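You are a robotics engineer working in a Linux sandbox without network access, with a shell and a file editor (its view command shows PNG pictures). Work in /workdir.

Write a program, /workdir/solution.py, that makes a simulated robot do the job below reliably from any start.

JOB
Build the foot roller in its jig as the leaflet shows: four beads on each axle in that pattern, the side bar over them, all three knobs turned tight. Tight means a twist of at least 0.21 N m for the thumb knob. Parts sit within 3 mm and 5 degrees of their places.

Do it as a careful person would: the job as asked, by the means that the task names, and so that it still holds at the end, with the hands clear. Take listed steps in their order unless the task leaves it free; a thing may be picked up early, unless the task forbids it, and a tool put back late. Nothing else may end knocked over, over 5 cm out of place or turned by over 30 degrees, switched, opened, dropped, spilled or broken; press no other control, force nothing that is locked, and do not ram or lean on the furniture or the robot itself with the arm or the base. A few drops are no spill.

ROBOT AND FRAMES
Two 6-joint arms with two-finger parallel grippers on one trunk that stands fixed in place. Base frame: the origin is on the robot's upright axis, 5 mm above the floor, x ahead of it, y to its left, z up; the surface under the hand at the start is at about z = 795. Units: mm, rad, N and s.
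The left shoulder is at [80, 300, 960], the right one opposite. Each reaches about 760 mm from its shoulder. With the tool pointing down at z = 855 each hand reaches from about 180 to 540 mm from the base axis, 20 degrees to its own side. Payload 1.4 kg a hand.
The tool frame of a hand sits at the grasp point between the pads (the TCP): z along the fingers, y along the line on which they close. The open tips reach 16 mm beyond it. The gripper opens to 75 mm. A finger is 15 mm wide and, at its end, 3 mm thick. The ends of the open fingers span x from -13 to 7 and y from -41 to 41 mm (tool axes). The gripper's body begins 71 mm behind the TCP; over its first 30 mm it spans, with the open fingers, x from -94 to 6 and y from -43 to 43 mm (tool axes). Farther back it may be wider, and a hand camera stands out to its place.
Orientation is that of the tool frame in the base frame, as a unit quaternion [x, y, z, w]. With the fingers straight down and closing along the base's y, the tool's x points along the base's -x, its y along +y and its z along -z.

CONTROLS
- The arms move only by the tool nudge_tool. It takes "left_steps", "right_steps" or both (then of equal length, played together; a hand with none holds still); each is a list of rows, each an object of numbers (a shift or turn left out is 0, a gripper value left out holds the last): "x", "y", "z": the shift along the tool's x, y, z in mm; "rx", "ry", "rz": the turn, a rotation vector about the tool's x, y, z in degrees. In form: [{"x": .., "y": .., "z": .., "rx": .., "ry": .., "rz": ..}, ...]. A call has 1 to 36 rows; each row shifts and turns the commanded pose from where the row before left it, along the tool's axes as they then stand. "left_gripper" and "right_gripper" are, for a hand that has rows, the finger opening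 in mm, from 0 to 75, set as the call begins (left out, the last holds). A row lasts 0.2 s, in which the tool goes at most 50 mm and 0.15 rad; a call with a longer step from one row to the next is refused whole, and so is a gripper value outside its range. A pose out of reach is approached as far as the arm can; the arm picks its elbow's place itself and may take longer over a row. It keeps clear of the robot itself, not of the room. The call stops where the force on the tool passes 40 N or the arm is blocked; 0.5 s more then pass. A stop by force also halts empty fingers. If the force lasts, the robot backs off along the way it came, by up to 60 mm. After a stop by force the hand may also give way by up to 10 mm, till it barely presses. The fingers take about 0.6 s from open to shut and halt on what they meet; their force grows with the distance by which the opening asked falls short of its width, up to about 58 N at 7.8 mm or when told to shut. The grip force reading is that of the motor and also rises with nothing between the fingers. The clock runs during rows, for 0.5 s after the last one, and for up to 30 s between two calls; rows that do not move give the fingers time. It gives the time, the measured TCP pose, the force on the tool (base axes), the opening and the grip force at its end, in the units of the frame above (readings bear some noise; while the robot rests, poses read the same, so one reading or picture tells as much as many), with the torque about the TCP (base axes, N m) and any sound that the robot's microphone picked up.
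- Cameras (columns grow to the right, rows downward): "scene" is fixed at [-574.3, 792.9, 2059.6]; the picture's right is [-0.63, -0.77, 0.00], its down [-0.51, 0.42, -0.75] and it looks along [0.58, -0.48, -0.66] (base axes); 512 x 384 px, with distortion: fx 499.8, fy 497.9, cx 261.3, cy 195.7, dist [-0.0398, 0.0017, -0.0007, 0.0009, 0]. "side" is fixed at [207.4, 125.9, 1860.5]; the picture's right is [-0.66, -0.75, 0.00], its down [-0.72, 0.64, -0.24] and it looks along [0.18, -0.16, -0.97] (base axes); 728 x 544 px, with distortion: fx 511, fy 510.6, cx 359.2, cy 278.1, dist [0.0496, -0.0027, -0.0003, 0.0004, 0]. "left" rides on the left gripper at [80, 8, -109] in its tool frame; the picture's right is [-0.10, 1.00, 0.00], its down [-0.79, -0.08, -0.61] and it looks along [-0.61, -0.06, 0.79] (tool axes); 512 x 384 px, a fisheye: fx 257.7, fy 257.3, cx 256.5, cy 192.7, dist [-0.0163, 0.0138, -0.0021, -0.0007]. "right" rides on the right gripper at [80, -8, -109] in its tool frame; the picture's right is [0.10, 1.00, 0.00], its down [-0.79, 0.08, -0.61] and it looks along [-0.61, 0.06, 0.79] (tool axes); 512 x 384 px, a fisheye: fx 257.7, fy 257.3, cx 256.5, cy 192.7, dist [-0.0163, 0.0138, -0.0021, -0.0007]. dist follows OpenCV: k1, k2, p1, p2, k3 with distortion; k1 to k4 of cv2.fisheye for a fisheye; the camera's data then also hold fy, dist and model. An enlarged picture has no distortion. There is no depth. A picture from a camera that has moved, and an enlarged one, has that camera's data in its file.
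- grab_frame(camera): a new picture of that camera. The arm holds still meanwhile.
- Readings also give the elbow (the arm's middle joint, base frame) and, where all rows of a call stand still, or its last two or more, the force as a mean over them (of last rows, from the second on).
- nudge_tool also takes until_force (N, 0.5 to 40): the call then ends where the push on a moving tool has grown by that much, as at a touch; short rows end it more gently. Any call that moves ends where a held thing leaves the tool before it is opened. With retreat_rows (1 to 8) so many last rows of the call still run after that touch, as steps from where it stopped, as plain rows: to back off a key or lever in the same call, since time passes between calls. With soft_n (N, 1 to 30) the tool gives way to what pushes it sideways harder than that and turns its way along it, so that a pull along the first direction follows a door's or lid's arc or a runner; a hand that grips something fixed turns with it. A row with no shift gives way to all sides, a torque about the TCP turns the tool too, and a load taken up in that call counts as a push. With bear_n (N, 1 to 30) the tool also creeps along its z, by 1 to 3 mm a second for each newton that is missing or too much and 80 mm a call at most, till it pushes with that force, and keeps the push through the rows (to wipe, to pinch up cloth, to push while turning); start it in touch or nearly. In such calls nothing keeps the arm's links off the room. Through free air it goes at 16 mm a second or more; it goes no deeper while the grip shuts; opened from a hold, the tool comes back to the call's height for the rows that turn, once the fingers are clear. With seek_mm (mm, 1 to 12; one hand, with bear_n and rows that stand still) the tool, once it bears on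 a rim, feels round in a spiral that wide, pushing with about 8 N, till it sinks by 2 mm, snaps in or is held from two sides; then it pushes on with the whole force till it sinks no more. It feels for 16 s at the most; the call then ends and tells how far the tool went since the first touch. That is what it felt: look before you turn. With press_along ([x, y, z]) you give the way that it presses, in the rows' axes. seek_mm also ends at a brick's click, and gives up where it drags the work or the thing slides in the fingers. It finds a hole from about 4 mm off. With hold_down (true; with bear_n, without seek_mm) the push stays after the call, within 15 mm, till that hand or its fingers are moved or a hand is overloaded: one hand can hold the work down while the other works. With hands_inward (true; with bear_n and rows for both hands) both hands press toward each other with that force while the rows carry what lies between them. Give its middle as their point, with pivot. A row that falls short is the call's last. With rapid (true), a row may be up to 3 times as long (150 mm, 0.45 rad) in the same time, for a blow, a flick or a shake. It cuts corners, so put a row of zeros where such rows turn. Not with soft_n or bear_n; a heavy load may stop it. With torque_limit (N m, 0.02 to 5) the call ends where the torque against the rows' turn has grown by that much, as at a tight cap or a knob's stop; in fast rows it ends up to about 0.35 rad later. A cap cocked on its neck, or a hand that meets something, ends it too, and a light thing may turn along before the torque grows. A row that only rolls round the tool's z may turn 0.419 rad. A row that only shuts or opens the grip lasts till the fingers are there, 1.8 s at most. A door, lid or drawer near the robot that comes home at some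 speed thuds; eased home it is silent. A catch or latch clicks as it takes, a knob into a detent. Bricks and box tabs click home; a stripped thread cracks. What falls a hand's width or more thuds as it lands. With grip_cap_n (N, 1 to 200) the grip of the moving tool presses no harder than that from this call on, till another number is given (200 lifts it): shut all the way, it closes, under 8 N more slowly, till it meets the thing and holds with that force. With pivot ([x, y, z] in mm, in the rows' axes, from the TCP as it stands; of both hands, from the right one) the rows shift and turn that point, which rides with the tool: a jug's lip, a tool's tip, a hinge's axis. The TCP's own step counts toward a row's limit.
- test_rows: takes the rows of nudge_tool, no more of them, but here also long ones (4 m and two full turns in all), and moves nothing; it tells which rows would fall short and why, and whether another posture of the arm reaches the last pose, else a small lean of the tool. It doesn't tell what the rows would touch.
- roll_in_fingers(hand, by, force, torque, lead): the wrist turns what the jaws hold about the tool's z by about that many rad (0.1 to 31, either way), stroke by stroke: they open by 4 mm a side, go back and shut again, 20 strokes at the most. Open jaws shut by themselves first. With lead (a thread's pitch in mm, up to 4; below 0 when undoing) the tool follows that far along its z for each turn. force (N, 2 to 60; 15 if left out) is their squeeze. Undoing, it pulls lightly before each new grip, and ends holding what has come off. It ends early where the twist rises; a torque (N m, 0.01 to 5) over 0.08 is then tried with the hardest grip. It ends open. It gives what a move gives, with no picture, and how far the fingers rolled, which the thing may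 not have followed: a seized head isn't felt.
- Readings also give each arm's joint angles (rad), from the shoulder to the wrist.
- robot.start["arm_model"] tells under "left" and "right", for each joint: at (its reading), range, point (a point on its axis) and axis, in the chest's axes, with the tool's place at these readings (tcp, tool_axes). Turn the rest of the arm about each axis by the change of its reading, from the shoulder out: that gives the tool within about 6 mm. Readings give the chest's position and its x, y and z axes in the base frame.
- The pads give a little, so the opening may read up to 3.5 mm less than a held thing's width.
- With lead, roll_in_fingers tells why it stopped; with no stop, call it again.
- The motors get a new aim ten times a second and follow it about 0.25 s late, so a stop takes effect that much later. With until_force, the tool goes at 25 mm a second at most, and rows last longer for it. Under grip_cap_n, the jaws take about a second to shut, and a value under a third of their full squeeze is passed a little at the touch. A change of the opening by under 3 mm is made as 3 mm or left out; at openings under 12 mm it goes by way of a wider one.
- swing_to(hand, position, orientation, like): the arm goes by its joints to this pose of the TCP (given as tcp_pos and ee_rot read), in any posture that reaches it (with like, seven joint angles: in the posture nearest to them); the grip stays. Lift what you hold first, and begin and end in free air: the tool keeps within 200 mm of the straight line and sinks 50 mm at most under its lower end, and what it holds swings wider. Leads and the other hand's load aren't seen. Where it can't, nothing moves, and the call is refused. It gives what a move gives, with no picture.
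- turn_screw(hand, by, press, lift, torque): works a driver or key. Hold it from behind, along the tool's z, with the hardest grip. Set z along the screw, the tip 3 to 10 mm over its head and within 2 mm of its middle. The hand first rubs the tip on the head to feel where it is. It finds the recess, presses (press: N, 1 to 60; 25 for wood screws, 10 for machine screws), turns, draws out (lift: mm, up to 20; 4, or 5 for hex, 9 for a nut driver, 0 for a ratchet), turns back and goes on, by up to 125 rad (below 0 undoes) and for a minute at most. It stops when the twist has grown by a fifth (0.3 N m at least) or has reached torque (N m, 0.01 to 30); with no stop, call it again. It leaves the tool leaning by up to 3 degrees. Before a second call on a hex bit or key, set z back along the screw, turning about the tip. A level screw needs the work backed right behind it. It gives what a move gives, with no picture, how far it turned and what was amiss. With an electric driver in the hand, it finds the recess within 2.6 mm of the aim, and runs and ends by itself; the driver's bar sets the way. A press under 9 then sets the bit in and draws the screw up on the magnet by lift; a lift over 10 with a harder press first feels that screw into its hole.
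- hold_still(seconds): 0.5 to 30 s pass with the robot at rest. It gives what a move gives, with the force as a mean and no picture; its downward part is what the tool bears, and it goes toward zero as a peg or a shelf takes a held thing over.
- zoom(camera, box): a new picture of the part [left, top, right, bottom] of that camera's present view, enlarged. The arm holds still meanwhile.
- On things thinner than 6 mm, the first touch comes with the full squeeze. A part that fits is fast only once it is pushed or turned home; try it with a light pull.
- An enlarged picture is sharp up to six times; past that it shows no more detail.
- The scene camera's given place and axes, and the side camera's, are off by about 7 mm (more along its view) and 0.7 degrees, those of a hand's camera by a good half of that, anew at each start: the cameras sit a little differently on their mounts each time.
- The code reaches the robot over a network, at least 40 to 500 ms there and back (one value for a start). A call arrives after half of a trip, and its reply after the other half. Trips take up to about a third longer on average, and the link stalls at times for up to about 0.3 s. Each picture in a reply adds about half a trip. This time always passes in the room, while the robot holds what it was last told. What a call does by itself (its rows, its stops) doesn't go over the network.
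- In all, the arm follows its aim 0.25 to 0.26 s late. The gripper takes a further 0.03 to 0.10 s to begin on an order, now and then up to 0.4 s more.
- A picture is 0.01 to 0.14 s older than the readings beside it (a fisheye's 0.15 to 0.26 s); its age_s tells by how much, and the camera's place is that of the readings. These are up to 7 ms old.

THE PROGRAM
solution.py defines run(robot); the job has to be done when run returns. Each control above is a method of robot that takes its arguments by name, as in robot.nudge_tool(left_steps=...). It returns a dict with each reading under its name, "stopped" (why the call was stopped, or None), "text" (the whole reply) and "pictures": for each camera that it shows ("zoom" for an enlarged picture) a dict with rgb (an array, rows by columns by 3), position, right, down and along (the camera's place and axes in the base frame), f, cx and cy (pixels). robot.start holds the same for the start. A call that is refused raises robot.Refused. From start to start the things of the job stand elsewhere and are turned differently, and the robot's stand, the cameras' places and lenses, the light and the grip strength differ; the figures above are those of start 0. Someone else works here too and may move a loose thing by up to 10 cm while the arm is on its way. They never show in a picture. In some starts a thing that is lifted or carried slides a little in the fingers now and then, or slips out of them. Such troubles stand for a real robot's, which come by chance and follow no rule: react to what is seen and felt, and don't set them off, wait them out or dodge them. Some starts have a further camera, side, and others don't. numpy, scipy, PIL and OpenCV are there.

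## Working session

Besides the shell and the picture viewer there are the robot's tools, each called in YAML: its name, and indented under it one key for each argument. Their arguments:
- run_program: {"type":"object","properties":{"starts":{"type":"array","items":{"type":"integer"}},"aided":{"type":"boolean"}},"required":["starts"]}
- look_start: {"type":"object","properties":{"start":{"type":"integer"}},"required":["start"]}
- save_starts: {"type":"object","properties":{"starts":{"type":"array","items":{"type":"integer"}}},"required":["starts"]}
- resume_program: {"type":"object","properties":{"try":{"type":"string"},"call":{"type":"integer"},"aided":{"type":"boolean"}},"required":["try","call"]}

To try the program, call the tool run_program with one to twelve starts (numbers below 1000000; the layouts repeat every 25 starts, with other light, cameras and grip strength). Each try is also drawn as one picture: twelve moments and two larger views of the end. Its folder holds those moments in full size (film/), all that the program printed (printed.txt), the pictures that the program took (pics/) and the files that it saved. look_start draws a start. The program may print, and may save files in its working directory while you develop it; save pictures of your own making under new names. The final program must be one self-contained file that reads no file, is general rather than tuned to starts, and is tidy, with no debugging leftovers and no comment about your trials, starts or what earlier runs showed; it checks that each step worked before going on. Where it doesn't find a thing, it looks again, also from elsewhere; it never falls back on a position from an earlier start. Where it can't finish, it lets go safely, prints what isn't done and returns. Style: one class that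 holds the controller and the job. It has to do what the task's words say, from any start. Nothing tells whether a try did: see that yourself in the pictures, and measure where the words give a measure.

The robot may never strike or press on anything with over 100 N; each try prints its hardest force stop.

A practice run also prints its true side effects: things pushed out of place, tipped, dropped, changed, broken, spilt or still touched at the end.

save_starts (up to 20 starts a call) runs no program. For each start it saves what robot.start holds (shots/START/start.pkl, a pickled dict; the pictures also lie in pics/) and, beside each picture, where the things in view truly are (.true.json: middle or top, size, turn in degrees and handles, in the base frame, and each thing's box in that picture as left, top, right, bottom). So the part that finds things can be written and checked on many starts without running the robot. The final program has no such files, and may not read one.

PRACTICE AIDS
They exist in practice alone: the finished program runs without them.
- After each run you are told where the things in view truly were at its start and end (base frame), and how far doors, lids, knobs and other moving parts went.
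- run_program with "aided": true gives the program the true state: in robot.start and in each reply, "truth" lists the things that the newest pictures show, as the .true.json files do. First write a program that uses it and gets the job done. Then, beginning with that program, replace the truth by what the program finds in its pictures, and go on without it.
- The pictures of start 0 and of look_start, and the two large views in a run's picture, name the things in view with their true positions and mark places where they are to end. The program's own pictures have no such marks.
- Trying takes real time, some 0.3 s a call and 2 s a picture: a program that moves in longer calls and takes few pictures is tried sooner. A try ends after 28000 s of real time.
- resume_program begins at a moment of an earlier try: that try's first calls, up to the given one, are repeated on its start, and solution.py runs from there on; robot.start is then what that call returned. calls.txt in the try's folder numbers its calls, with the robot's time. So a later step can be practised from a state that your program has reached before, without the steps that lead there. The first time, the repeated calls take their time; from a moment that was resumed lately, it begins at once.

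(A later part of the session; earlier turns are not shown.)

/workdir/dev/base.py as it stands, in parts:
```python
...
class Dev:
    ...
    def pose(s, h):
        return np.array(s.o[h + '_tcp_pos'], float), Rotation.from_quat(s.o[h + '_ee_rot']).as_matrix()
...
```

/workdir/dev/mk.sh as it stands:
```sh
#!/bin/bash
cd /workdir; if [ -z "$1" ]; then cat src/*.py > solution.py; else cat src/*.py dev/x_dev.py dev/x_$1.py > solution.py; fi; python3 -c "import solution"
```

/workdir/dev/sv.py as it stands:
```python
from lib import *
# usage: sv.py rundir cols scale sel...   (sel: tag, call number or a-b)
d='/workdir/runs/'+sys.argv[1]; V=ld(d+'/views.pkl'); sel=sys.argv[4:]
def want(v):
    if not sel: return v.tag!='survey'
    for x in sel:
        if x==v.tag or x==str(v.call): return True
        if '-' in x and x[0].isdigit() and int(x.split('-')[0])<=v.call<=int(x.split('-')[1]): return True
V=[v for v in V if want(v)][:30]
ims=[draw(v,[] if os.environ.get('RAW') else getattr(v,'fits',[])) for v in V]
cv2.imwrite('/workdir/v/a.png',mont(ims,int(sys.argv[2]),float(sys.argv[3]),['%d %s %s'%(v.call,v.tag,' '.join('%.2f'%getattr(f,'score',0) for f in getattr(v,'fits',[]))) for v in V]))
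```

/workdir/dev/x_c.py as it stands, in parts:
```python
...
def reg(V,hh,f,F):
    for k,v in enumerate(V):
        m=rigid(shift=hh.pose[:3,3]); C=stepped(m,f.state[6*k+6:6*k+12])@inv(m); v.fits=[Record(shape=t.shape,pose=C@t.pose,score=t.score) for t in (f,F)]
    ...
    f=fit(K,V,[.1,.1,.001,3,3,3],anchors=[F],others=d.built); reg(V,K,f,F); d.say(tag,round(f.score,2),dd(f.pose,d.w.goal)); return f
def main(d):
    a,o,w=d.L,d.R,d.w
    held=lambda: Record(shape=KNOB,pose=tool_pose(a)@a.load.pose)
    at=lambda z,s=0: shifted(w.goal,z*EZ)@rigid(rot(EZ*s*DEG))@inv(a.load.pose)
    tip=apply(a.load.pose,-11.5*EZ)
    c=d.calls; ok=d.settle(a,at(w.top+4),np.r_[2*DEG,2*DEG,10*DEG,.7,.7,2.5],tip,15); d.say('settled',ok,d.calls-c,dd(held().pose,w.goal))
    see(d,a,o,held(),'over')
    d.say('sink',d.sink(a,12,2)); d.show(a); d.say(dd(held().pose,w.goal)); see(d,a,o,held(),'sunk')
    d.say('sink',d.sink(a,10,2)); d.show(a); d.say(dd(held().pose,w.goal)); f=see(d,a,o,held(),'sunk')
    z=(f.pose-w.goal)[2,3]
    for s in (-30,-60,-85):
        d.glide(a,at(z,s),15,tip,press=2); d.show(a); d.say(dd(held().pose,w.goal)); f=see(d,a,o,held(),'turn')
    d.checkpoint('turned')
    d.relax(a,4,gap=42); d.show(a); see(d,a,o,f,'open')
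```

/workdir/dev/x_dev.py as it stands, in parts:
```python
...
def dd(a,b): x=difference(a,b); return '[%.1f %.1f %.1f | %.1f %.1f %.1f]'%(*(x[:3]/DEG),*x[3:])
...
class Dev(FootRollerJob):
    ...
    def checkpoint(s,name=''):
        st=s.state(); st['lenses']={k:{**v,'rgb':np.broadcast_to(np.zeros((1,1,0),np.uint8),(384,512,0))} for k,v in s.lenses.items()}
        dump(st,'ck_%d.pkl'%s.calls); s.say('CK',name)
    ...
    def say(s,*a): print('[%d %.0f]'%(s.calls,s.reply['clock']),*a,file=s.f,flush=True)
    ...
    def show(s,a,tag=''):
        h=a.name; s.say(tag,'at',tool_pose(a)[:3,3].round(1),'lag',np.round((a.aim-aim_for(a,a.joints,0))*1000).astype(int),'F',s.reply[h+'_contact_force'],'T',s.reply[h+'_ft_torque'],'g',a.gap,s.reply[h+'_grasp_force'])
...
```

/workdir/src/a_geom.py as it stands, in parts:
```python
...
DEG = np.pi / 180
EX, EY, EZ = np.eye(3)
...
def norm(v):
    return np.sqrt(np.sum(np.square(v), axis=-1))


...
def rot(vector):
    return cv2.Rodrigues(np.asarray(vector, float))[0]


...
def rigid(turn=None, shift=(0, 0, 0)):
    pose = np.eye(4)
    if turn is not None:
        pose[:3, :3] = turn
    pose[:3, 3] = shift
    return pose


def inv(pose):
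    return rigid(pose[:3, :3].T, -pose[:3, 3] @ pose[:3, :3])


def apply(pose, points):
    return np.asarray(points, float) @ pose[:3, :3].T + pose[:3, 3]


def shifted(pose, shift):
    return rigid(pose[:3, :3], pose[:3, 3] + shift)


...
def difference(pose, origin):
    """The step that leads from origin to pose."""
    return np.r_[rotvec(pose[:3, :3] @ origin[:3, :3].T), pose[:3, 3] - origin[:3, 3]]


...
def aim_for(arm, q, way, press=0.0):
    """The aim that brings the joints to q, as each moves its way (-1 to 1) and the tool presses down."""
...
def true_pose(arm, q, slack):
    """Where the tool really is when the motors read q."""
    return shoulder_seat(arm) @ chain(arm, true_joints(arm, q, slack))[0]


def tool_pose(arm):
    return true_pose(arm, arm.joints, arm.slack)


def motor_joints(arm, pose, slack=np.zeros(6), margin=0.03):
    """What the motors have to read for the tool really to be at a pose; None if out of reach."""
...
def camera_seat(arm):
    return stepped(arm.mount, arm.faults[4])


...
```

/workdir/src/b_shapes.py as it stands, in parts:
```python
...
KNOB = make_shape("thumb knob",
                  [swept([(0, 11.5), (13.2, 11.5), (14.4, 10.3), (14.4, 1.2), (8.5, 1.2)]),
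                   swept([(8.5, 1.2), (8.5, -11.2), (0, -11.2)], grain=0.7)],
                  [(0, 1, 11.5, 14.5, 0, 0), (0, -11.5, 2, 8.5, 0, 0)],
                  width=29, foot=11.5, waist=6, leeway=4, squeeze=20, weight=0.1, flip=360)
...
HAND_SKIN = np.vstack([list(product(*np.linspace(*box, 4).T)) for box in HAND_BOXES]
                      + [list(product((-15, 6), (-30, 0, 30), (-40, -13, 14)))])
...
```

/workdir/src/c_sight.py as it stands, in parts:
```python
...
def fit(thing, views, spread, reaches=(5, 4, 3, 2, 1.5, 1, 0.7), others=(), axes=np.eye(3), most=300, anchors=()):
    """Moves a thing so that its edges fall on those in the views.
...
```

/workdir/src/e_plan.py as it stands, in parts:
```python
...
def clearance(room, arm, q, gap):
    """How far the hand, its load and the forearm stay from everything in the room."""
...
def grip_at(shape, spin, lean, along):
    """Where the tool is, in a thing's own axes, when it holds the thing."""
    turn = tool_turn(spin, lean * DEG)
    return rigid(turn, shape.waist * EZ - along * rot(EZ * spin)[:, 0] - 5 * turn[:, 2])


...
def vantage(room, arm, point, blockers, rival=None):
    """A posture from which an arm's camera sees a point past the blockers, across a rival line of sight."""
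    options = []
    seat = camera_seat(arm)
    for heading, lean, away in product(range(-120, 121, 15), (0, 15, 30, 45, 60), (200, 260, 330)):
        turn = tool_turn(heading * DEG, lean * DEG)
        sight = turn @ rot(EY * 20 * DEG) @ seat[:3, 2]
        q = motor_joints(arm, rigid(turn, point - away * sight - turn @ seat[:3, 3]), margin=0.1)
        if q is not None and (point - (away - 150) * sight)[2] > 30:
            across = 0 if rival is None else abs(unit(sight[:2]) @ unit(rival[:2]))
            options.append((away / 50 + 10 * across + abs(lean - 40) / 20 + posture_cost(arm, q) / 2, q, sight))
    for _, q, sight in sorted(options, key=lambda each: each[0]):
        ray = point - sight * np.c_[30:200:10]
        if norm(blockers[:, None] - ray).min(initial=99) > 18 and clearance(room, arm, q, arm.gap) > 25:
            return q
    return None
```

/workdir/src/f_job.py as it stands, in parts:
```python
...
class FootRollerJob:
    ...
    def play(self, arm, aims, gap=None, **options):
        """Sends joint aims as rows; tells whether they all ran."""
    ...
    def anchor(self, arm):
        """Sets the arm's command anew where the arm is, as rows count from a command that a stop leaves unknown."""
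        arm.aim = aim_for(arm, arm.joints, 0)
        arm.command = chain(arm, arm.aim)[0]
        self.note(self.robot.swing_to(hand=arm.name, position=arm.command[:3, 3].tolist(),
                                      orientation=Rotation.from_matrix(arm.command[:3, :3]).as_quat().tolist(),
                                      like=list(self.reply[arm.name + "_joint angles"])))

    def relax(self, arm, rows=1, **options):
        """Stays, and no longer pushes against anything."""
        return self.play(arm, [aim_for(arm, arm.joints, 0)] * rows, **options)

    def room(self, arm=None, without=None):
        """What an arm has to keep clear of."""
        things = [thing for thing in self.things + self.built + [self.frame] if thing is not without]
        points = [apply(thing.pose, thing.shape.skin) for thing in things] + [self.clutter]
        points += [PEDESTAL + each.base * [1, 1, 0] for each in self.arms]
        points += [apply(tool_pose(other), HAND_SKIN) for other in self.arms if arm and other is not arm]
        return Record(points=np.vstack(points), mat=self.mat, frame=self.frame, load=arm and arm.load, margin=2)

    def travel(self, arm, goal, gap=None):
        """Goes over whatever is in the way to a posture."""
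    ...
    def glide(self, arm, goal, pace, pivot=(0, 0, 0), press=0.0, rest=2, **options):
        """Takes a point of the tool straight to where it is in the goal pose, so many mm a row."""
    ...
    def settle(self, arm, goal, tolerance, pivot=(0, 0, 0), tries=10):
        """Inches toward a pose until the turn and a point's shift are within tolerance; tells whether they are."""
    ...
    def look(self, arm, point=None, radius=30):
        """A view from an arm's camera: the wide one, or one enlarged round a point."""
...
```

```bash
cd /workdir && r=$(ls runs | tail -1); echo $r; cat runs/$r/log.txt | cut -c1-500
```

```text
017_start0
[5 13] base [-1.  3. -2.] [-0.6  0.9 -2. ]
[9 23] base [0. 5. 1.] [-1.6  0.2 -2.7]
[10 24]   swung [-0.6 -0.9 -0.3 | -1.7 -4.0 11.0]
[14 34] swing same [ 1.  6. -1.] [-0.7 -0.1 -2.3]
[15 35]   swung [0.5 -0.8 1.6 | 6.6 3.7 2.0]
[19 45] swing far [-1.  6.  1.] [-0.8  0.4 -2.7]
[20 46]   swung [-0.2 2.2 -1.6 | -10.8 -2.6 -8.8]
[24 56] swing back [-0.  4.  2.] [-1.   0.2 -2.4]
[28 66] desync y [1. 7. 1.] [-1.3 -9.8 -2.4]
[29 67]   swung [-0.0 -1.1 0.5 | -1.2 -2.0 11.9]
[33 77] swing same [-0.  6. -1.] [-0.9  0.2 -2. ]
[34 78]   anch [-0.1 0.1 -0.1 | 0.2 -0.6 -0.7]
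[38 88] anchor [ 0.  6. -0.] [-0.8 -0.  -2.8]
[39 89]   swung [-0.9 -0.5 -0.3 | -0.8 -5.5 8.0]
[39 89] left hand would fall short: row 1 (row 1: the arm can't take that pose from this posture; short by 14.0 mm and 0.0 rad; no clear posture reaches the last pose from here; it does with the tool turned by [0.14, -0.192, 0.122] rad about the base axes)
[39 89] left hand would fall short: row 1 (row 1: the arm can't take that pose from this posture; short by 168.0 mm and 0.0 rad; no clear posture reaches the last pose from here)
[44 100] hold [-2.  6.  0.] [-0.2 -0.5 -2.6]
```

```bash
cd /workdir && python3 - <<'E'
p='src/e_plan.py'; s=open(p).read()
s=s.replace("(200, 260, 330)","(220, 280, 340, 400)")
s=s.replace("""        if norm(blockers[:, None] - ray).min(initial=99) > 18 and clearance(room, arm, q, arm.gap) > 25:
""","""        apart = norm(blockers[:, None] - apply(true_pose(arm, q, arm.slack), HAND_SKIN)).min()
        if apart > 110 and norm(blockers[:, None] - ray).min() > 18 and clearance(room, arm, q, arm.gap) > 25:
""")
open(p,'w').write(s)
p='dev/x_c.py'; s=open(p).read()
s=s.replace("    tip=apply(a.load.pose,-11.5*EZ)\n","""    tip=apply(a.load.pose,-11.5*EZ); T=tool_pose(a)
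    d.say('apart',norm(apply(T,HAND_SKIN)[:,None]-apply(tool_pose(o),HAND_SKIN)).min())
    d.travel(o,vantage(d.room(o),o,w.goal[:3,3],np.vstack([apply(at(8,s),HAND_SKIN) for s in (0,-40,-80)]),(T@camera_seat(a))[:3,2])); d.anchor(a); d.show(o)
""")
open(p,'w').write(s)
E
dev/mk.sh c
```

```text
(no output)
```

resume_program:
  try: "015_start0"
  call: 246

```text
start 0: the program ran to its end; ended at 141 s after 0 calls; force stops 0; side effects: fr knob1 is still touched; picture: runs/018_start0/film.png
truly, at the start (base frame, mm): grooved roller bead middle [558.0, -206.0, 814.0], turned -113.0 degrees; knobbly roller bead middle [506.0, 197.0, 817.0], turned -85.0 degrees; knobbly roller bead middle [333.0, -276.0, 817.0], turned -88.0 degrees; grooved roller bead middle [271.0, 151.0, 817.0], turned -112.0 degrees; smooth roller bead middle [421.0, 322.0, 808.0], turned -29.0 degrees; grooved roller bead middle [409.0, -342.0, 815.0], turned 134.0 degrees; grooved roller bead middle [269.0, 252.0, 817.0], turned -108.0 degrees; smooth roller bead middle [325.0, -347.0, 814.0], turned -60.0 degrees; grooved roller bead middle [305.0, -188.0, 817.0], turned -21.0 degrees; knobbly roller bead middle [536.0, -316.0, 817.0], turned 11.0 degrees; knobbly roller bead middle [350.0, 104.0, 817.0], turned 116.0 degrees; grooved roller bead middle [346.0, 280.0, 813.0], turned -62.0 degrees; roller side bar middle [368.0, -35.0, 820.0], turned -88.0 degrees; thumb knob middle [284.0, -105.0, 816.0], turned -1.0 degrees; thumb knob middle [418.0, 133.0, 816.0], turned -145.0 degrees; thumb knob middle [281.0, 80.0, 816.0], turned -168.0 degrees
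truly, at the end (base frame, mm): grooved roller bead middle [558.0, -206.0, 814.0], turned -113.0 degrees; knobbly roller bead middle [506.0, 197.0, 817.0], turned -85.0 degrees; knobbly roller bead middle [333.0, -276.0, 817.0], turned -88.0 degrees; grooved roller bead middle [271.0, 151.0, 817.0], turned -112.0 degrees; smooth roller bead middle [421.0, 322.0, 808.0], turned -29.0 degrees; grooved roller bead middle [409.0, -342.0, 815.0], turned 134.0 degrees; grooved roller bead middle [269.0, 252.0, 817.0], turned -108.0 degrees; smooth roller bead middle [325.0, -347.0, 814.0], turned -60.0 degrees; grooved roller bead middle [305.0, -188.0, 817.0], turned -21.0 degrees; knobbly roller bead middle [536.0, -316.0, 817.0], turned 11.0 degrees; knobbly roller bead middle [350.0, 104.0, 817.0], turned 116.0 degrees; grooved roller bead middle [346.0, 280.0, 813.0], turned -62.0 degrees; roller side bar middle [466.0, -33.0, 934.0], turned -88.0 degrees; thumb knob middle [284.0, -105.0, 816.0], turned -1.0 degrees; thumb knob middle [465.0, 28.0, 968.0], turned -87.0 degrees; thumb knob middle [281.0, 80.0, 816.0], turned -168.0 degrees
        ~~~~~~~~~~~^^^^^^^^^^^^^^^
  File "solution.py", line 184, in fault_terms
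    pose, points, axes = chain(arm, q)
                         ~~~~~^^^^^^^^
  File "solution.py", line 131, in chain
    yaw = rot(EZ * q[0])
                   ~^^^
TypeError: 'NoneType' object is not subscriptable
```

```bash
cd /workdir && r=$(ls runs | tail -1); echo $r; cat runs/$r/log.txt | cut -c1-200; python3 dev/sv.py $r 6 0.5
```

```text
018_start0
[96 141] apart 30.866306627882434
[96 141] Traceback (most recent call last):
  File "solution.py", line 1166, in run
    try: main(d)
         ~~~~^^^
  File "solution.py", line 1224, in main
    d.travel(o,vantage(d.room(o),o,w.goal[:3,3],np.vstack([apply(at(8,s),HAND_SKIN) for s in (0,-40,-80)]),(T@camera_seat(a))[:3,2])); d.anchor(a); d.show(o)
    ~~~~~~~~^^^^^^^^^^^^^^^^^^^^^^^^^^^^^^^^^^^^^^^^^^^^^^^^^^^^^^^^^^^^^^^^^^^^^^^^^^^^^^^^^^^^^^^^^^^^^^^^^^^^^^^^^^^^^^^^^^^^^^^^^
  File "solution.py", line 1016, in travel
    stops = route(self.room(arm), arm, goal, max(arm.gap, gap or 0))
  File "solution.py", line 903, in route
    ends = [(true_pose(arm, q, arm.slack), clearance(room, arm, q, gap)) for q in (arm.joints, goal)]
             ~~~~~~~~~^^^^^^^^^^^^^^^^^^^
  File "solution.py", line 221, in true_pose
    return shoulder_seat(arm) @ chain(arm, true_joints(arm, q, slack))[0]
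                                           ~~~~~~~~~~~^^^^^^^^^^^^^^^
  File "solution.py", line 211, in true_joints
    return q + np.sum(arm.faults[:4] * fault_terms(arm, q, slack), axis=0)
                                       ~~~~~~~~~~~^^^^^^^^^^^^^^^
  File "solution.py", line 184, in fault_terms
    pose, points, axes = chain(arm, q)
                         ~~~~~^^^^^^^^
  File "solution.py", line 131, in chain
    yaw = rot(EZ * q[0])
                   ~^^^
TypeError: 'NoneType' object is not subscriptable
Traceback (most recent call last):
  File "/workdir/dev/sv.py", line 11, in <module>
    cv2.imwrite('/workdir/v/a.png',mont(ims,int(sys.argv[2]),float(sys.argv[3]),['%d %s %s'%(v.call,v.tag,' '.join('%.2f'%getattr(f,'score',0) for f in getattr(v,'fits',[]))) for v in V]))
                                   ~~~~^^^^^^^^^^^^^^^^^^^^^^^^^^^^^^^^^^^^^^^^^^^^^^^^^^^^^^^^^^^^^^^^^^^^^^^^^^^^^^^^^^^^^^^^^^^^^^^^^^^^^^^^^^^^^^^^^^^^^^^^^^^^^^^^^^^^^^^^^^^^^^^^^^^^
  File "/workdir/dev/mont.py", line 4, in mont
    h=max(i.shape[0] for i in ims); w=max(i.shape[1] for i in ims)
ValueError: max() iterable argument is empty
```

View /workdir/v/a.png

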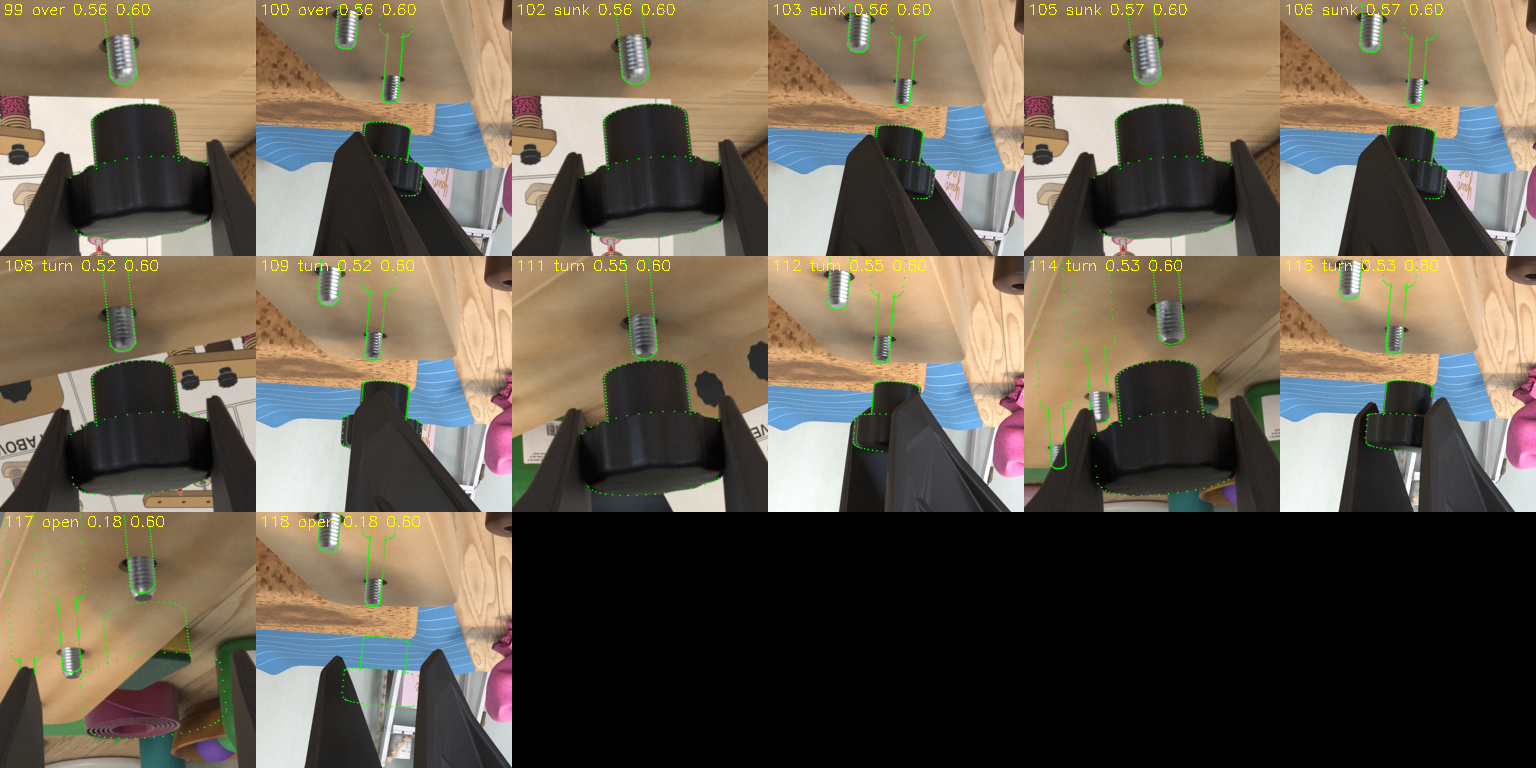

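```bash
cd /workdir && sed -i 's/np.c_\[30:200:10\]/np.c_[70:200:10]/; s/apart > 110/apart > 70/' src/e_plan.py && dev/mk.sh c
```

```text
(no output)
```

resume_program:
  try: "015_start0"
  call: 246

```text
start 0: the program ran to its end; ended at 163 s after 25 calls; force stops 0; side effects: none; picture: runs/019_start0/film.png
truly, at the start (base frame, mm): grooved roller bead middle [558.0, -206.0, 814.0], turned -113.0 degrees; knobbly roller bead middle [506.0, 197.0, 817.0], turned -85.0 degrees; knobbly roller bead middle [333.0, -276.0, 817.0], turned -88.0 degrees; grooved roller bead middle [271.0, 151.0, 817.0], turned -112.0 degrees; smooth roller bead middle [421.0, 322.0, 808.0], turned -29.0 degrees; grooved roller bead middle [409.0, -342.0, 815.0], turned 134.0 degrees; grooved roller bead middle [269.0, 252.0, 817.0], turned -108.0 degrees; smooth roller bead middle [325.0, -347.0, 814.0], turned -60.0 degrees; grooved roller bead middle [305.0, -188.0, 817.0], turned -21.0 degrees; knobbly roller bead middle [536.0, -316.0, 817.0], turned 11.0 degrees; knobbly roller bead middle [350.0, 104.0, 817.0], turned 116.0 degrees; grooved roller bead middle [346.0, 280.0, 813.0], turned -62.0 degrees; roller side bar middle [368.0, -35.0, 820.0], turned -88.0 degrees; thumb knob middle [284.0, -105.0, 816.0], turned -1.0 degrees; thumb knob middle [418.0, 133.0, 816.0], turned -145.0 degrees; thumb knob middle [281.0, 80.0, 816.0], turned -168.0 degrees
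truly, at the end (base frame, mm): grooved roller bead middle [558.0, -206.0, 814.0], turned -113.0 degrees; knobbly roller bead middle [506.0, 197.0, 817.0], turned -85.0 degrees; knobbly roller bead middle [333.0, -276.0, 817.0], turned -88.0 degrees; grooved roller bead middle [271.0, 151.0, 817.0], turned -112.0 degrees; smooth roller bead middle [421.0, 322.0, 808.0], turned -29.0 degrees; grooved roller bead middle [409.0, -342.0, 815.0], turned 134.0 degrees; grooved roller bead middle [269.0, 252.0, 817.0], turned -108.0 degrees; smooth roller bead middle [325.0, -348.0, 814.0], turned -60.0 degrees; grooved roller bead middle [305.0, -188.0, 817.0], turned -21.0 degrees; knobbly roller bead middle [536.0, -316.0, 817.0], turned 11.0 degrees; knobbly roller bead middle [350.0, 104.0, 817.0], turned 116.0 degrees; grooved roller bead middle [346.0, 280.0, 813.0], turned -62.0 degrees; roller side bar middle [466.0, -31.0, 934.0], turned -88.0 degrees; thumb knob middle [284.0, -105.0, 816.0], turned -1.0 degrees; thumb knob middle [464.0, 29.0, 959.0], turned -170.0 degrees; thumb knob middle [281.0, 80.0, 816.0], turned -168.0 degrees
```

```bash
cd /workdir && r=$(ls runs | tail -1); echo $r; cat runs/$r/log.txt | cut -c1-200; python3 dev/sv.py $r 7 0.42
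```

```text
019_start0
[96 141] apart 30.866306627882434
[98 144]  at [ 416.8 -149.1  296.9] lag [ -9  10   2   8  13 -13] F [-1.9, -0.2, -0.3] T [0.01, 0.02, 0.03] g 69.5 0.2
[101 147] settled True 3 [0.5 0.8 4.1 | 0.1 -0.1 13.6]
[103 147] over 0.49 [0.2 0.3 4.1 | 1.0 1.3 13.2]
[104 150] sink 8.367442950930922
[104 150]  at [441.9  22.3 173.2] lag [ 0 33 -6  4 -5  0] F [-2.0, 2.8, 0.4] T [-0.11, -0.05, -0.03] g 29.0 16.0
[104 150] [1.1 1.6 4.1 | -0.3 0.1 5.2]
[106 150] sunk 0.55 [-0.0 1.3 4.1 | 0.0 -0.2 5.9]
[107 153] sink 0.279190450670626
[107 153]  at [442.1  21.9 173. ] lag [ 1 41  5 -4  0  2] F [-2.6, 3.3, 2.0] T [-0.13, -0.03, -0.02] g 29.0 15.9
[107 153] [1.1 1.6 4.2 | -0.1 -0.2 4.9]
[109 153] sunk 0.56 [-0.2 1.4 4.2 | 0.0 -0.2 5.9]
[110 155]  at [439.4  25.5 172.4] lag [  8 -12  28  -6  23  13] F [1.0, -2.5, 3.1] T [-0.03, -0.09, 0.06] g 29.0 16.6
[110 155] [0.3 0.7 -29.9 | -2.4 0.7 4.3]
[112 155] turn 0.51 [0.2 0.6 -29.9 | 0.0 -0.1 5.6]
[113 158]  at [440.5  27.7 171.6] lag [ 9 -6 17 10 20 13] F [1.8, -1.7, 2.6] T [0.08, 0.06, 0.07] g 29.0 16.4
[113 158] [0.2 0.4 -59.7 | -2.3 0.9 3.6]
[115 158] turn 0.48 [1.1 -0.1 -59.7 | 0.1 0.5 5.3]
[116 160]  at [442.8  29.  171.8] lag [ 6 30 -5 34  9  4] F [-4.5, 1.4, 0.6] T [-0.05, -0.2, 0.08] g 29.0 16.6
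[116 160] [0.1 0.7 -85.1 | -1.5 1.2 3.8]
[118 160] turn 0.5 [0.2 0.4 -85.1 | 0.1 -0.1 5.5]
[118 160] CK turned
[119 162]  at [441.3  29.9 169.5] lag [  0  -5   4 -13   0   0] F [-0.4, -0.3, -0.9] T [0.02, 0.02, 0.01] g 42.0 0.0
[121 162] open 0.49 [0.3 0.3 -85.1 | -0.1 -0.6 5.8]
```

View /workdir/v/a.png

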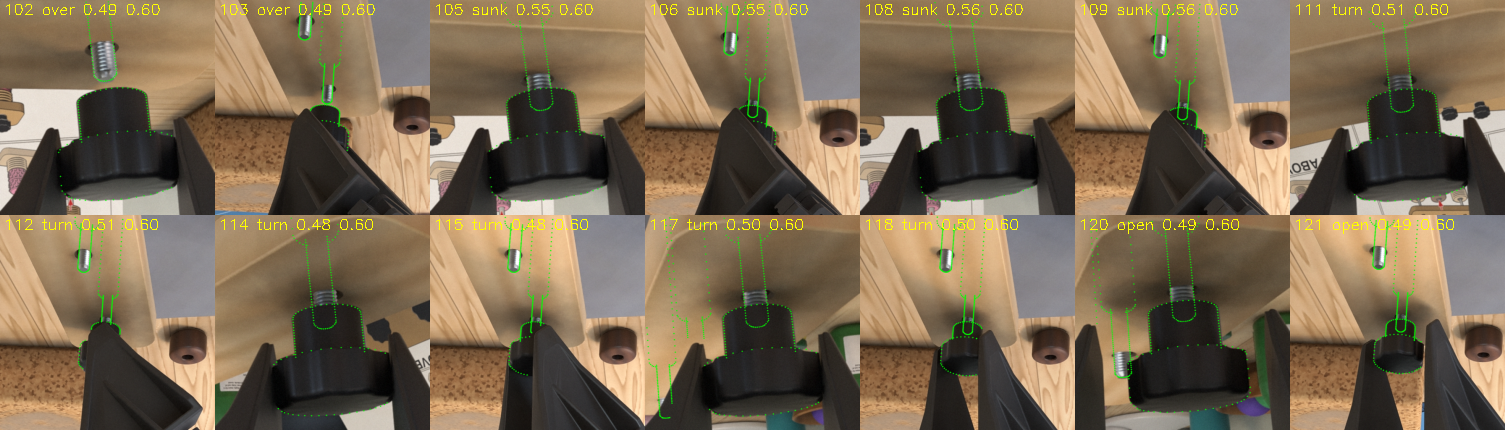

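```bash
cd /workdir && tail -4 runs/019_start0/calls.txt; python3 - <<'E'
s=open('dev/x_c.py').read(); s=s[:s.index('def main')]
s+='''
def fr(d,o,tag):
    d.tag=tag; v=d.look(o,apply(d.frame.pose,70*EZ),110); f=fit(d.frame,[v],[.05,.05,.03,3,3,3],(9,7,5,4,3,2,1.5,1,.7),others=d.built); v.fits=[f]; d.say('   frame',tag,round(f.score,2),dd(f.pose,d.frame.pose))
def main(d):
    a,o,w=d.L,d.R,d.w; a.load=None; T0=tool_pose(a); fr(d,o,'f0')
    for s in ((8,0,0),(-8,0,0),(0,0,0)):
        d.glide(a,shifted(T0,s),3); d.show(a); d.say(dd(tool_pose(a),T0)); fr(d,o,'push')
    z=5.5; d.relax(a,3,gap=44)
    at=lambda h: rigid(None,w.goal[:3,3]+z*EZ)@grip_at(KNOB,h*DEG,40,0)
    for i in range(21):
        d.glide(a,at(10),17,5*EZ); e=dd(tool_pose(a),at(10)); c=d.calls
        d.settle(a,at(10),np.r_[2*DEG,2*DEG,10*DEG,1.5,1.5,2],5*EZ); n=d.calls-c
        d.relax(a,4,gap=0,grip_cap_n=20); T=tool_pose(a); g=a.gap
        goal=w.goal@rigid(rot(-EZ*110*DEG),-.3*EZ)@inv(w.goal)@T
        d.glide(a,goal,15,apply(inv(T),w.goal[:3,3]+10*EZ),press=1)
        d.say(i,'back',e,n,'end',dd(tool_pose(a),goal),'T',d.reply['left_ft_torque'][2],g,a.gap)
        if i==17: d.checkpoint()
        d.relax(a,3,gap=44)
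        if i%3==2 or i>15:
            d.tag='st'; K=Record(shape=KNOB,pose=shifted(w.goal,z*EZ)); V=[d.look(o,K.pose[:3,3]-6*EZ,26)]
            f=fit(K,V,[.01,.01,.001,.1,.1,3],anchors=[d.frame],others=d.built); reg(V,K,f,d.frame); d.say('    z',dd(f.pose,w.goal)); z=(f.pose-w.goal)[2,3]
    fr(d,o,'end')
'''
open('dev/x_e.py','w').write(s)
E
dev/mk.sh e; echo /workdir/runs/019_start0/ck_118.pkl > dev/resume.txt
```

```text
268 160.7 s zoom
269 162.3 s nudge_tool
270 162.4 s zoom
271 162.6 s zoom
```

resume_program:
  try: "019_start0"
  call: 268

```text
start 0: the program ran to its end; ended at 429 s after 107 calls; force stops 0; side effects: none; picture: runs/020_start0/film.png
truly, at the start (base frame, mm): grooved roller bead middle [558.0, -206.0, 814.0], turned -113.0 degrees; knobbly roller bead middle [506.0, 197.0, 817.0], turned -85.0 degrees; knobbly roller bead middle [333.0, -276.0, 817.0], turned -88.0 degrees; grooved roller bead middle [271.0, 151.0, 817.0], turned -112.0 degrees; smooth roller bead middle [421.0, 322.0, 808.0], turned -29.0 degrees; grooved roller bead middle [409.0, -342.0, 815.0], turned 134.0 degrees; grooved roller bead middle [269.0, 252.0, 817.0], turned -108.0 degrees; smooth roller bead middle [325.0, -347.0, 814.0], turned -60.0 degrees; grooved roller bead middle [305.0, -188.0, 817.0], turned -21.0 degrees; knobbly roller bead middle [536.0, -316.0, 817.0], turned 11.0 degrees; knobbly roller bead middle [350.0, 104.0, 817.0], turned 116.0 degrees; grooved roller bead middle [346.0, 280.0, 813.0], turned -62.0 degrees; roller side bar middle [368.0, -35.0, 820.0], turned -88.0 degrees; thumb knob middle [284.0, -105.0, 816.0], turned -1.0 degrees; thumb knob middle [418.0, 133.0, 816.0], turned -145.0 degrees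; thumb knob middle [281.0, 80.0, 816.0], turned -168.0 degrees
truly, at the end (base frame, mm): grooved roller bead middle [558.0, -206.0, 814.0], turned -113.0 degrees; knobbly roller bead middle [506.0, 197.0, 817.0], turned -85.0 degrees; knobbly roller bead middle [333.0, -276.0, 817.0], turned -88.0 degrees; grooved roller bead middle [271.0, 151.0, 817.0], turned -112.0 degrees; smooth roller bead middle [421.0, 322.0, 808.0], turned -29.0 degrees; grooved roller bead middle [409.0, -342.0, 815.0], turned 134.0 degrees; grooved roller bead middle [269.0, 252.0, 817.0], turned -108.0 degrees; smooth roller bead middle [325.0, -348.0, 814.0], turned -60.0 degrees; grooved roller bead middle [305.0, -188.0, 817.0], turned -21.0 degrees; knobbly roller bead middle [536.0, -316.0, 817.0], turned 11.0 degrees; knobbly roller bead middle [350.0, 104.0, 817.0], turned 116.0 degrees; grooved roller bead middle [346.0, 281.0, 813.0], turned -62.0 degrees; roller side bar middle [465.0, -31.0, 934.0], turned -89.0 degrees; thumb knob middle [284.0, -105.0, 816.0], turned -1.0 degrees; thumb knob middle [465.0, 29.0, 953.0], turned -106.0 degrees; thumb knob middle [281.0, 80.0, 816.0], turned -168.0 degrees
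```

```bash
cd /workdir && r=$(ls runs | tail -1); echo $r; cat runs/$r/log.txt | cut -c1-200; python3 dev/sv.py $r 8 0.4
```

```text
020_start0
[119 161]    frame f0 0.35 [0.1 0.6 -0.2 | -2.9 0.2 0.8]
[120 163]  at [446.3  29.3 172.5] lag [ 6 23 -8 -8  5 13] F [-3.8, 1.7, -0.7] T [0.03, -0.1, 0.05] g 29.0 16.7
[120 163] [0.1 1.0 -0.1 | 3.6 0.4 0.9]
[121 163]    frame push 0.33 [0.1 1.7 0.2 | -3.0 0.5 1.3]
[122 165]  at [439.7  28.1 172.9] lag [ -7 -25  21  -2  -6 -12] F [4.1, -2.1, 1.1] T [0.02, 0.07, -0.07] g 29.0 16.3
[122 165] [-0.2 -0.9 0.2 | -3.0 -0.9 1.2]
[123 165]    frame push 0.32 [0.1 -0.3 -0.4 | -2.7 0.2 1.2]
[124 166]  at [442.8  29.1 172.2] lag [  5  23 -18  21  14  10] F [-3.1, 0.5, -0.5] T [-0.03, -0.04, 0.05] g 29.0 15.9
[124 166] [-0.0 -0.2 0.1 | 0.2 0.1 0.5]
[125 166]    frame push 0.35 [0.1 0.7 -0.0 | -3.0 0.7 0.5]
[129 178] 0 back [-0.0 0.3 -0.2 | -1.3 0.4 -0.3] 0 end [0.1 0.3 -0.1 | -0.3 -0.7 -0.8] T 0.06 29.0 29.0
[133 190] 1 back [0.1 0.4 -0.1 | -1.1 0.3 -1.8] 0 end [0.0 0.1 0.1 | -1.0 -1.0 0.3] T 0.08 29.0 29.0
[137 202] 2 back [0.2 0.3 -0.1 | -0.8 1.1 -0.4] 0 end [0.2 0.1 0.1 | -1.0 -0.8 -0.0] T 0.07 29.0 29.0
[139 203]     z [-0.1 -0.1 0.0 | 0.0 -0.0 4.7]
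[142 214] 3 back [0.2 0.3 -0.1 | -1.0 0.1 -0.5] 0 end [-0.0 0.2 0.1 | -0.6 -1.0 -0.1] T 0.07 29.0 29.0
[146 227] 4 back [0.3 0.2 -0.3 | -0.7 0.3 -1.9] 0 end [0.1 0.3 0.1 | -0.5 -0.9 0.0] T 0.03 28.8 28.8
[150 239] 5 back [0.2 0.3 0.1 | -0.1 0.6 -0.9] 0 end [0.1 0.2 0.2 | -0.8 -0.7 0.5] T 0.09 28.5 28.5
[152 240]     z [-0.1 -0.2 -0.0 | 0.0 -0.0 3.8]
[155 251] 6 back [0.3 0.4 0.0 | -1.2 0.7 -1.1] 0 end [0.2 0.2 0.2 | -0.3 -0.8 0.1] T 0.05 28.8 28.8
[159 264] 7 back [0.3 0.3 -0.2 | -0.6 0.4 -1.7] 0 end [0.3 0.2 0.2 | -0.6 -0.6 0.1] T 0.05 29.0 28.8
[163 276] 8 back [0.2 0.1 -0.2 | 0.0 -0.3 -0.8] 0 end [0.3 0.1 0.4 | -0.3 -0.8 -0.0] T 0.04 29.0 29.0
[165 277]     z [-0.1 -0.1 -0.0 | 0.0 -0.0 2.9]
[169 289] 9 back [0.4 0.3 -0.2 | -1.7 -0.4 -1.3] 1 end [0.1 0.1 0.3 | -0.7 -0.5 -0.2] T 0.08 29.0 29.0
[173 301] 10 back [0.1 0.2 -0.1 | -1.2 0.2 -0.6] 0 end [0.2 0.1 0.6 | -0.6 -0.8 0.3] T 0.06 29.0 29.0
[177 314] 11 back [0.3 0.2 -0.2 | -0.7 -0.1 -0.6] 0 end [0.3 0.1 0.3 | -0.5 -0.3 0.2] T 0.04 29.0 29.0
[179 315]     z [-0.0 -0.1 0.0 | 0.0 -0.0 1.9]
[182 326] 12 back [0.1 0.1 -0.0 | -0.5 0.5 -0.0] 0 end [0.3 0.2 0.2 | -0.5 -0.3 0.4] T 0.08 29.0 29.0
[186 338] 13 back [-0.1 0.0 -0.2 | -0.6 -1.2 -0.1] 0 end [0.2 0.2 0.4 | -0.2 -0.1 0.3] T 0.08 29.0 29.0
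[191 351] 14 back [0.2 0.3 0.1 | -1.6 0.5 -0.9] 1 end [0.4 -0.1 0.4 | -0.7 0.1 0.1] T 0.08 29.0 29.0
[193 353]     z [-0.0 -0.1 0.0 | 0.0 -0.0 0.9]
[197 365] 15 back [0.3 0.2 0.0 | -1.9 -0.6 -0.2] 1 end [0.3 0.1 0.4 | -0.3 0.0 0.4] T 0.03 28.8 28.8
[202 378] 16 back [0.1 0.2 0.2 | -1.5 0.8 -0.0] 1 end [0.3 -0.1 0.8 | -0.9 -0.0 0.3] T 0.06 28.8 28.8
[204 379]     z [-0.1 -0.1 0.0 | 0.0 -0.0 0.3]
[207 390] 17 back [-0.0 0.0 -0.0 | -0.6 -0.1 0.7] 0 end [0.2 0.1 0.5 | -0.2 0.1 0.3] T 0.07 28.5 28.5
[207 390] CK 
[209 392]     z [-0.0 -0.1 0.0 | 0.0 -0.0 0.1]
[212 403] 18 back [0.2 0.2 0.2 | -1.2 -0.0 0.1] 0 end [0.3 0.1 1.4 | -0.0 -0.0 0.3] T 0.26 29.0 28.8
[214 404]     z [-0.0 -0.1 0.0 | 0.0 -0.0 -0.1]
[217 415] 19 back [0.0 0.1 -0.0 | -0.9 -0.2 -0.4] 0 end [-0.1 0.9 1.6 | -0.4 -2.7 0.4] T 0.42 28.8 28.8
[219 416]     z [-0.1 -0.2 0.0 | 0.1 -0.0 -0.0]
[222 428] 20 back [0.2 0.2 -0.1 | -1.3 0.4 0.2] 0 end [0.6 0.8 2.1 | -0.1 1.9 -0.0] T 0.38 28.8 28.8
[224 429]     z [-0.1 -0.2 0.0 | 0.1 -0.0 -0.0]
[225 429]    frame end 0.27 [0.4 -1.3 1.8 | -1.4 1.0 1.1]
```

View /workdir/v/a.png

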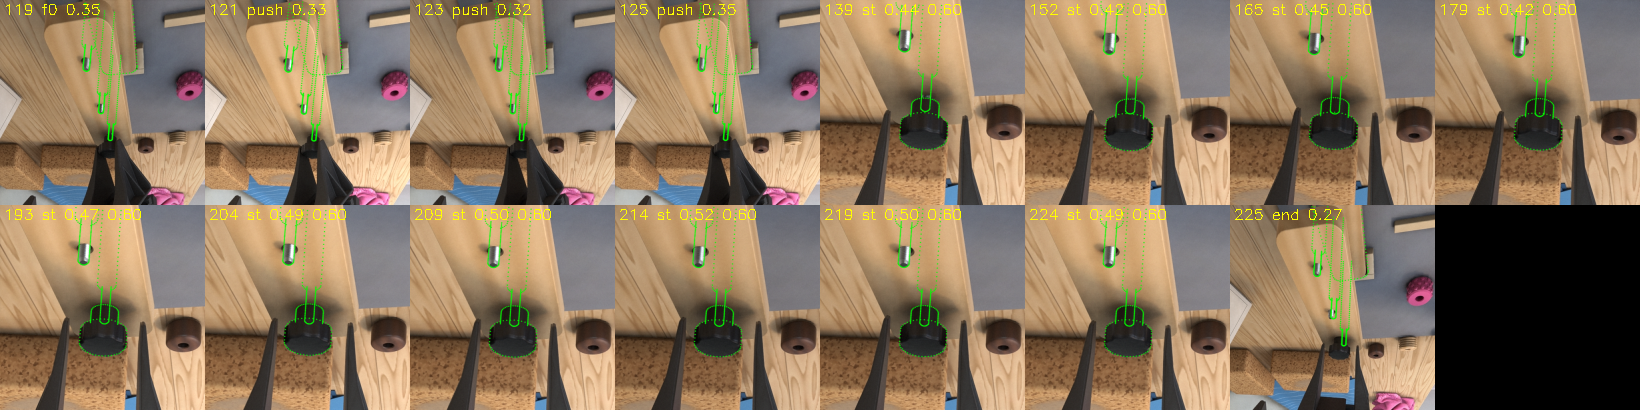

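```bash
cd /workdir && python3 - <<'E'
s=open('dev/x_e.py').read(); s=s[:s.index('def main')]
s+='''
def main(d):
    a,o,w=d.L,d.R,d.w; a.load=None; z=0.2; d.relax(a,3,gap=44)
    at=lambda h: rigid(None,w.goal[:3,3]+z*EZ)@grip_at(KNOB,h*DEG,40,0)
    for i in range(3):
        d.glide(a,at(10),17,5*EZ); d.settle(a,at(10),np.r_[2*DEG,2*DEG,10*DEG,1.2,1.2,1.5],5*EZ)
        d.relax(a,4,gap=0,grip_cap_n=(30,40,200)[i]); T=tool_pose(a); piv=apply(inv(T),w.goal[:3,3]+10*EZ); out=[]; last=a.joints
        for s in range(9,109,9):
            goal=w.goal@rigid(rot(-EZ*s*DEG))@inv(w.goal)@T; q=motor_joints(a,goal,a.slack); aim=aim_for(a,q,np.sign(q-last),1); last=q
            d.play(a,[aim,aim]); e=difference(tool_pose(a),goal); out.append('%d:%.1f/%.2f'%(s,e[2]/DEG,d.reply['left_ft_torque'][2]))
        d.say(' '.join(out)); d.show(a); d.say(dd(tool_pose(a),goal)); fr(d,o,'tight')
        d.relax(a); d.relax(a,3,gap=44)
    fr(d,o,'end')
'''
open('dev/x_f.py','w').write(s)
E
dev/mk.sh f; echo /workdir/runs/020_start0/ck_207.pkl > dev/resume.txt
```

```text
(no output)
```

resume_program:
  try: "020_start0"
  call: 357

```text
start 0: the program ran to its end; ended at 467 s after 59 calls; force stops 0; side effects: fr cheek is still touched; picture: runs/021_start0/film.png
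truly, at the start (base frame, mm): grooved roller bead middle [558.0, -206.0, 814.0], turned -113.0 degrees; knobbly roller bead middle [506.0, 197.0, 817.0], turned -85.0 degrees; knobbly roller bead middle [333.0, -276.0, 817.0], turned -88.0 degrees; grooved roller bead middle [271.0, 151.0, 817.0], turned -112.0 degrees; smooth roller bead middle [421.0, 322.0, 808.0], turned -29.0 degrees; grooved roller bead middle [409.0, -342.0, 815.0], turned 134.0 degrees; grooved roller bead middle [269.0, 252.0, 817.0], turned -108.0 degrees; smooth roller bead middle [325.0, -347.0, 814.0], turned -60.0 degrees; grooved roller bead middle [305.0, -188.0, 817.0], turned -21.0 degrees; knobbly roller bead middle [536.0, -316.0, 817.0], turned 11.0 degrees; knobbly roller bead middle [350.0, 104.0, 817.0], turned 116.0 degrees; grooved roller bead middle [346.0, 280.0, 813.0], turned -62.0 degrees; roller side bar middle [368.0, -35.0, 820.0], turned -88.0 degrees; thumb knob middle [284.0, -105.0, 816.0], turned -1.0 degrees; thumb knob middle [418.0, 133.0, 816.0], turned -145.0 degrees; thumb knob middle [281.0, 80.0, 816.0], turned -168.0 degrees
truly, at the end (base frame, mm): grooved roller bead middle [558.0, -205.0, 814.0], turned -113.0 degrees; knobbly roller bead middle [507.0, 197.0, 817.0], turned -85.0 degrees; knobbly roller bead middle [333.0, -276.0, 817.0], turned -88.0 degrees; grooved roller bead middle [271.0, 152.0, 817.0], turned -112.0 degrees; smooth roller bead middle [421.0, 322.0, 808.0], turned -29.0 degrees; grooved roller bead middle [409.0, -342.0, 815.0], turned 135.0 degrees; grooved roller bead middle [269.0, 253.0, 817.0], turned -108.0 degrees; smooth roller bead middle [325.0, -348.0, 814.0], turned -60.0 degrees; grooved roller bead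 middle [305.0, -187.0, 817.0], turned -21.0 degrees; knobbly roller bead middle [536.0, -316.0, 817.0], turned 11.0 degrees; knobbly roller bead middle [350.0, 104.0, 817.0], turned 116.0 degrees; grooved roller bead middle [346.0, 281.0, 813.0], turned -61.0 degrees; roller side bar middle [465.0, -31.0, 934.0], turned -89.0 degrees; thumb knob middle [284.0, -105.0, 816.0], turned -1.0 degrees; thumb knob middle [465.0, 29.0, 953.0], turned -176.0 degrees; thumb knob middle [281.0, 80.0, 816.0], turned -168.0 degrees
```

```bash
cd /workdir && r=$(ls runs | tail -1); echo $r; cat runs/$r/log.txt | cut -c1-250
```

```text
021_start0
[223 413] 9:0.8/0.06 18:0.8/0.07 27:1.0/0.06 36:0.7/0.08 45:0.8/0.10 54:0.7/0.05 63:0.6/0.07 72:0.6/0.07 81:0.8/0.07 90:1.0/0.09 99:0.7/0.17 108:1.1/0.30
[223 413]  at [446.5  27.3 167.2] lag [  8  40 -28  41  19  36] F [-4.2, 0.0, -0.3] T [0.18, -0.16, 0.3] g 28.8 26.3
[223 413] [0.3 -0.1 1.1 | 0.2 -0.1 -0.4]
[224 413]    frame tight 0.3 [0.4 -1.3 2.2 | -1.1 0.4 1.5]
[241 438] 9:1.5/0.41 18:2.1/0.53 27:3.1/0.63 36:3.8/0.79 45:4.5/0.88 54:5.1/0.93 63:4.4/0.80 72:4.8/0.94 81:4.3/0.94 90:4.4/0.87 99:4.2/0.84 108:3.8/0.72
[241 438]  at [446.   32.1 166.3] lag [  2  44 -35  39  30  83] F [-3.1, 1.3, 0.6] T [0.19, 0.15, 0.72] g 28.8 34.9
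[241 438] [1.1 1.5 3.8 | -0.8 4.7 -0.9]
[242 438]    frame tight 0.28 [0.4 -1.3 1.8 | -1.6 0.9 0.9]
[262 465] 9:4.2/1.16 18:5.4/1.23 27:6.3/1.42 36:6.9/1.32 45:8.1/1.64 54:8.8/1.71 63:8.3/1.58 72:7.8/1.67 81:7.9/1.66 90:5.7/1.21 99:6.9/1.56 108:4.9/1.13
[262 465]  at [446.5  33.1 166.3] lag [  1  34 -17  29  29 106] F [-3.9, 1.8, -0.2] T [0.01, 0.03, 1.13] g 28.5 58.1
[262 465] [1.3 2.4 4.9 | -0.3 4.4 -0.6]
[263 465]    frame tight 0.27 [0.4 -1.2 1.7 | -1.6 0.9 1.0]
[266 467]    frame end 0.27 [0.4 -1.2 1.7 | -1.7 1.0 0.9]
```

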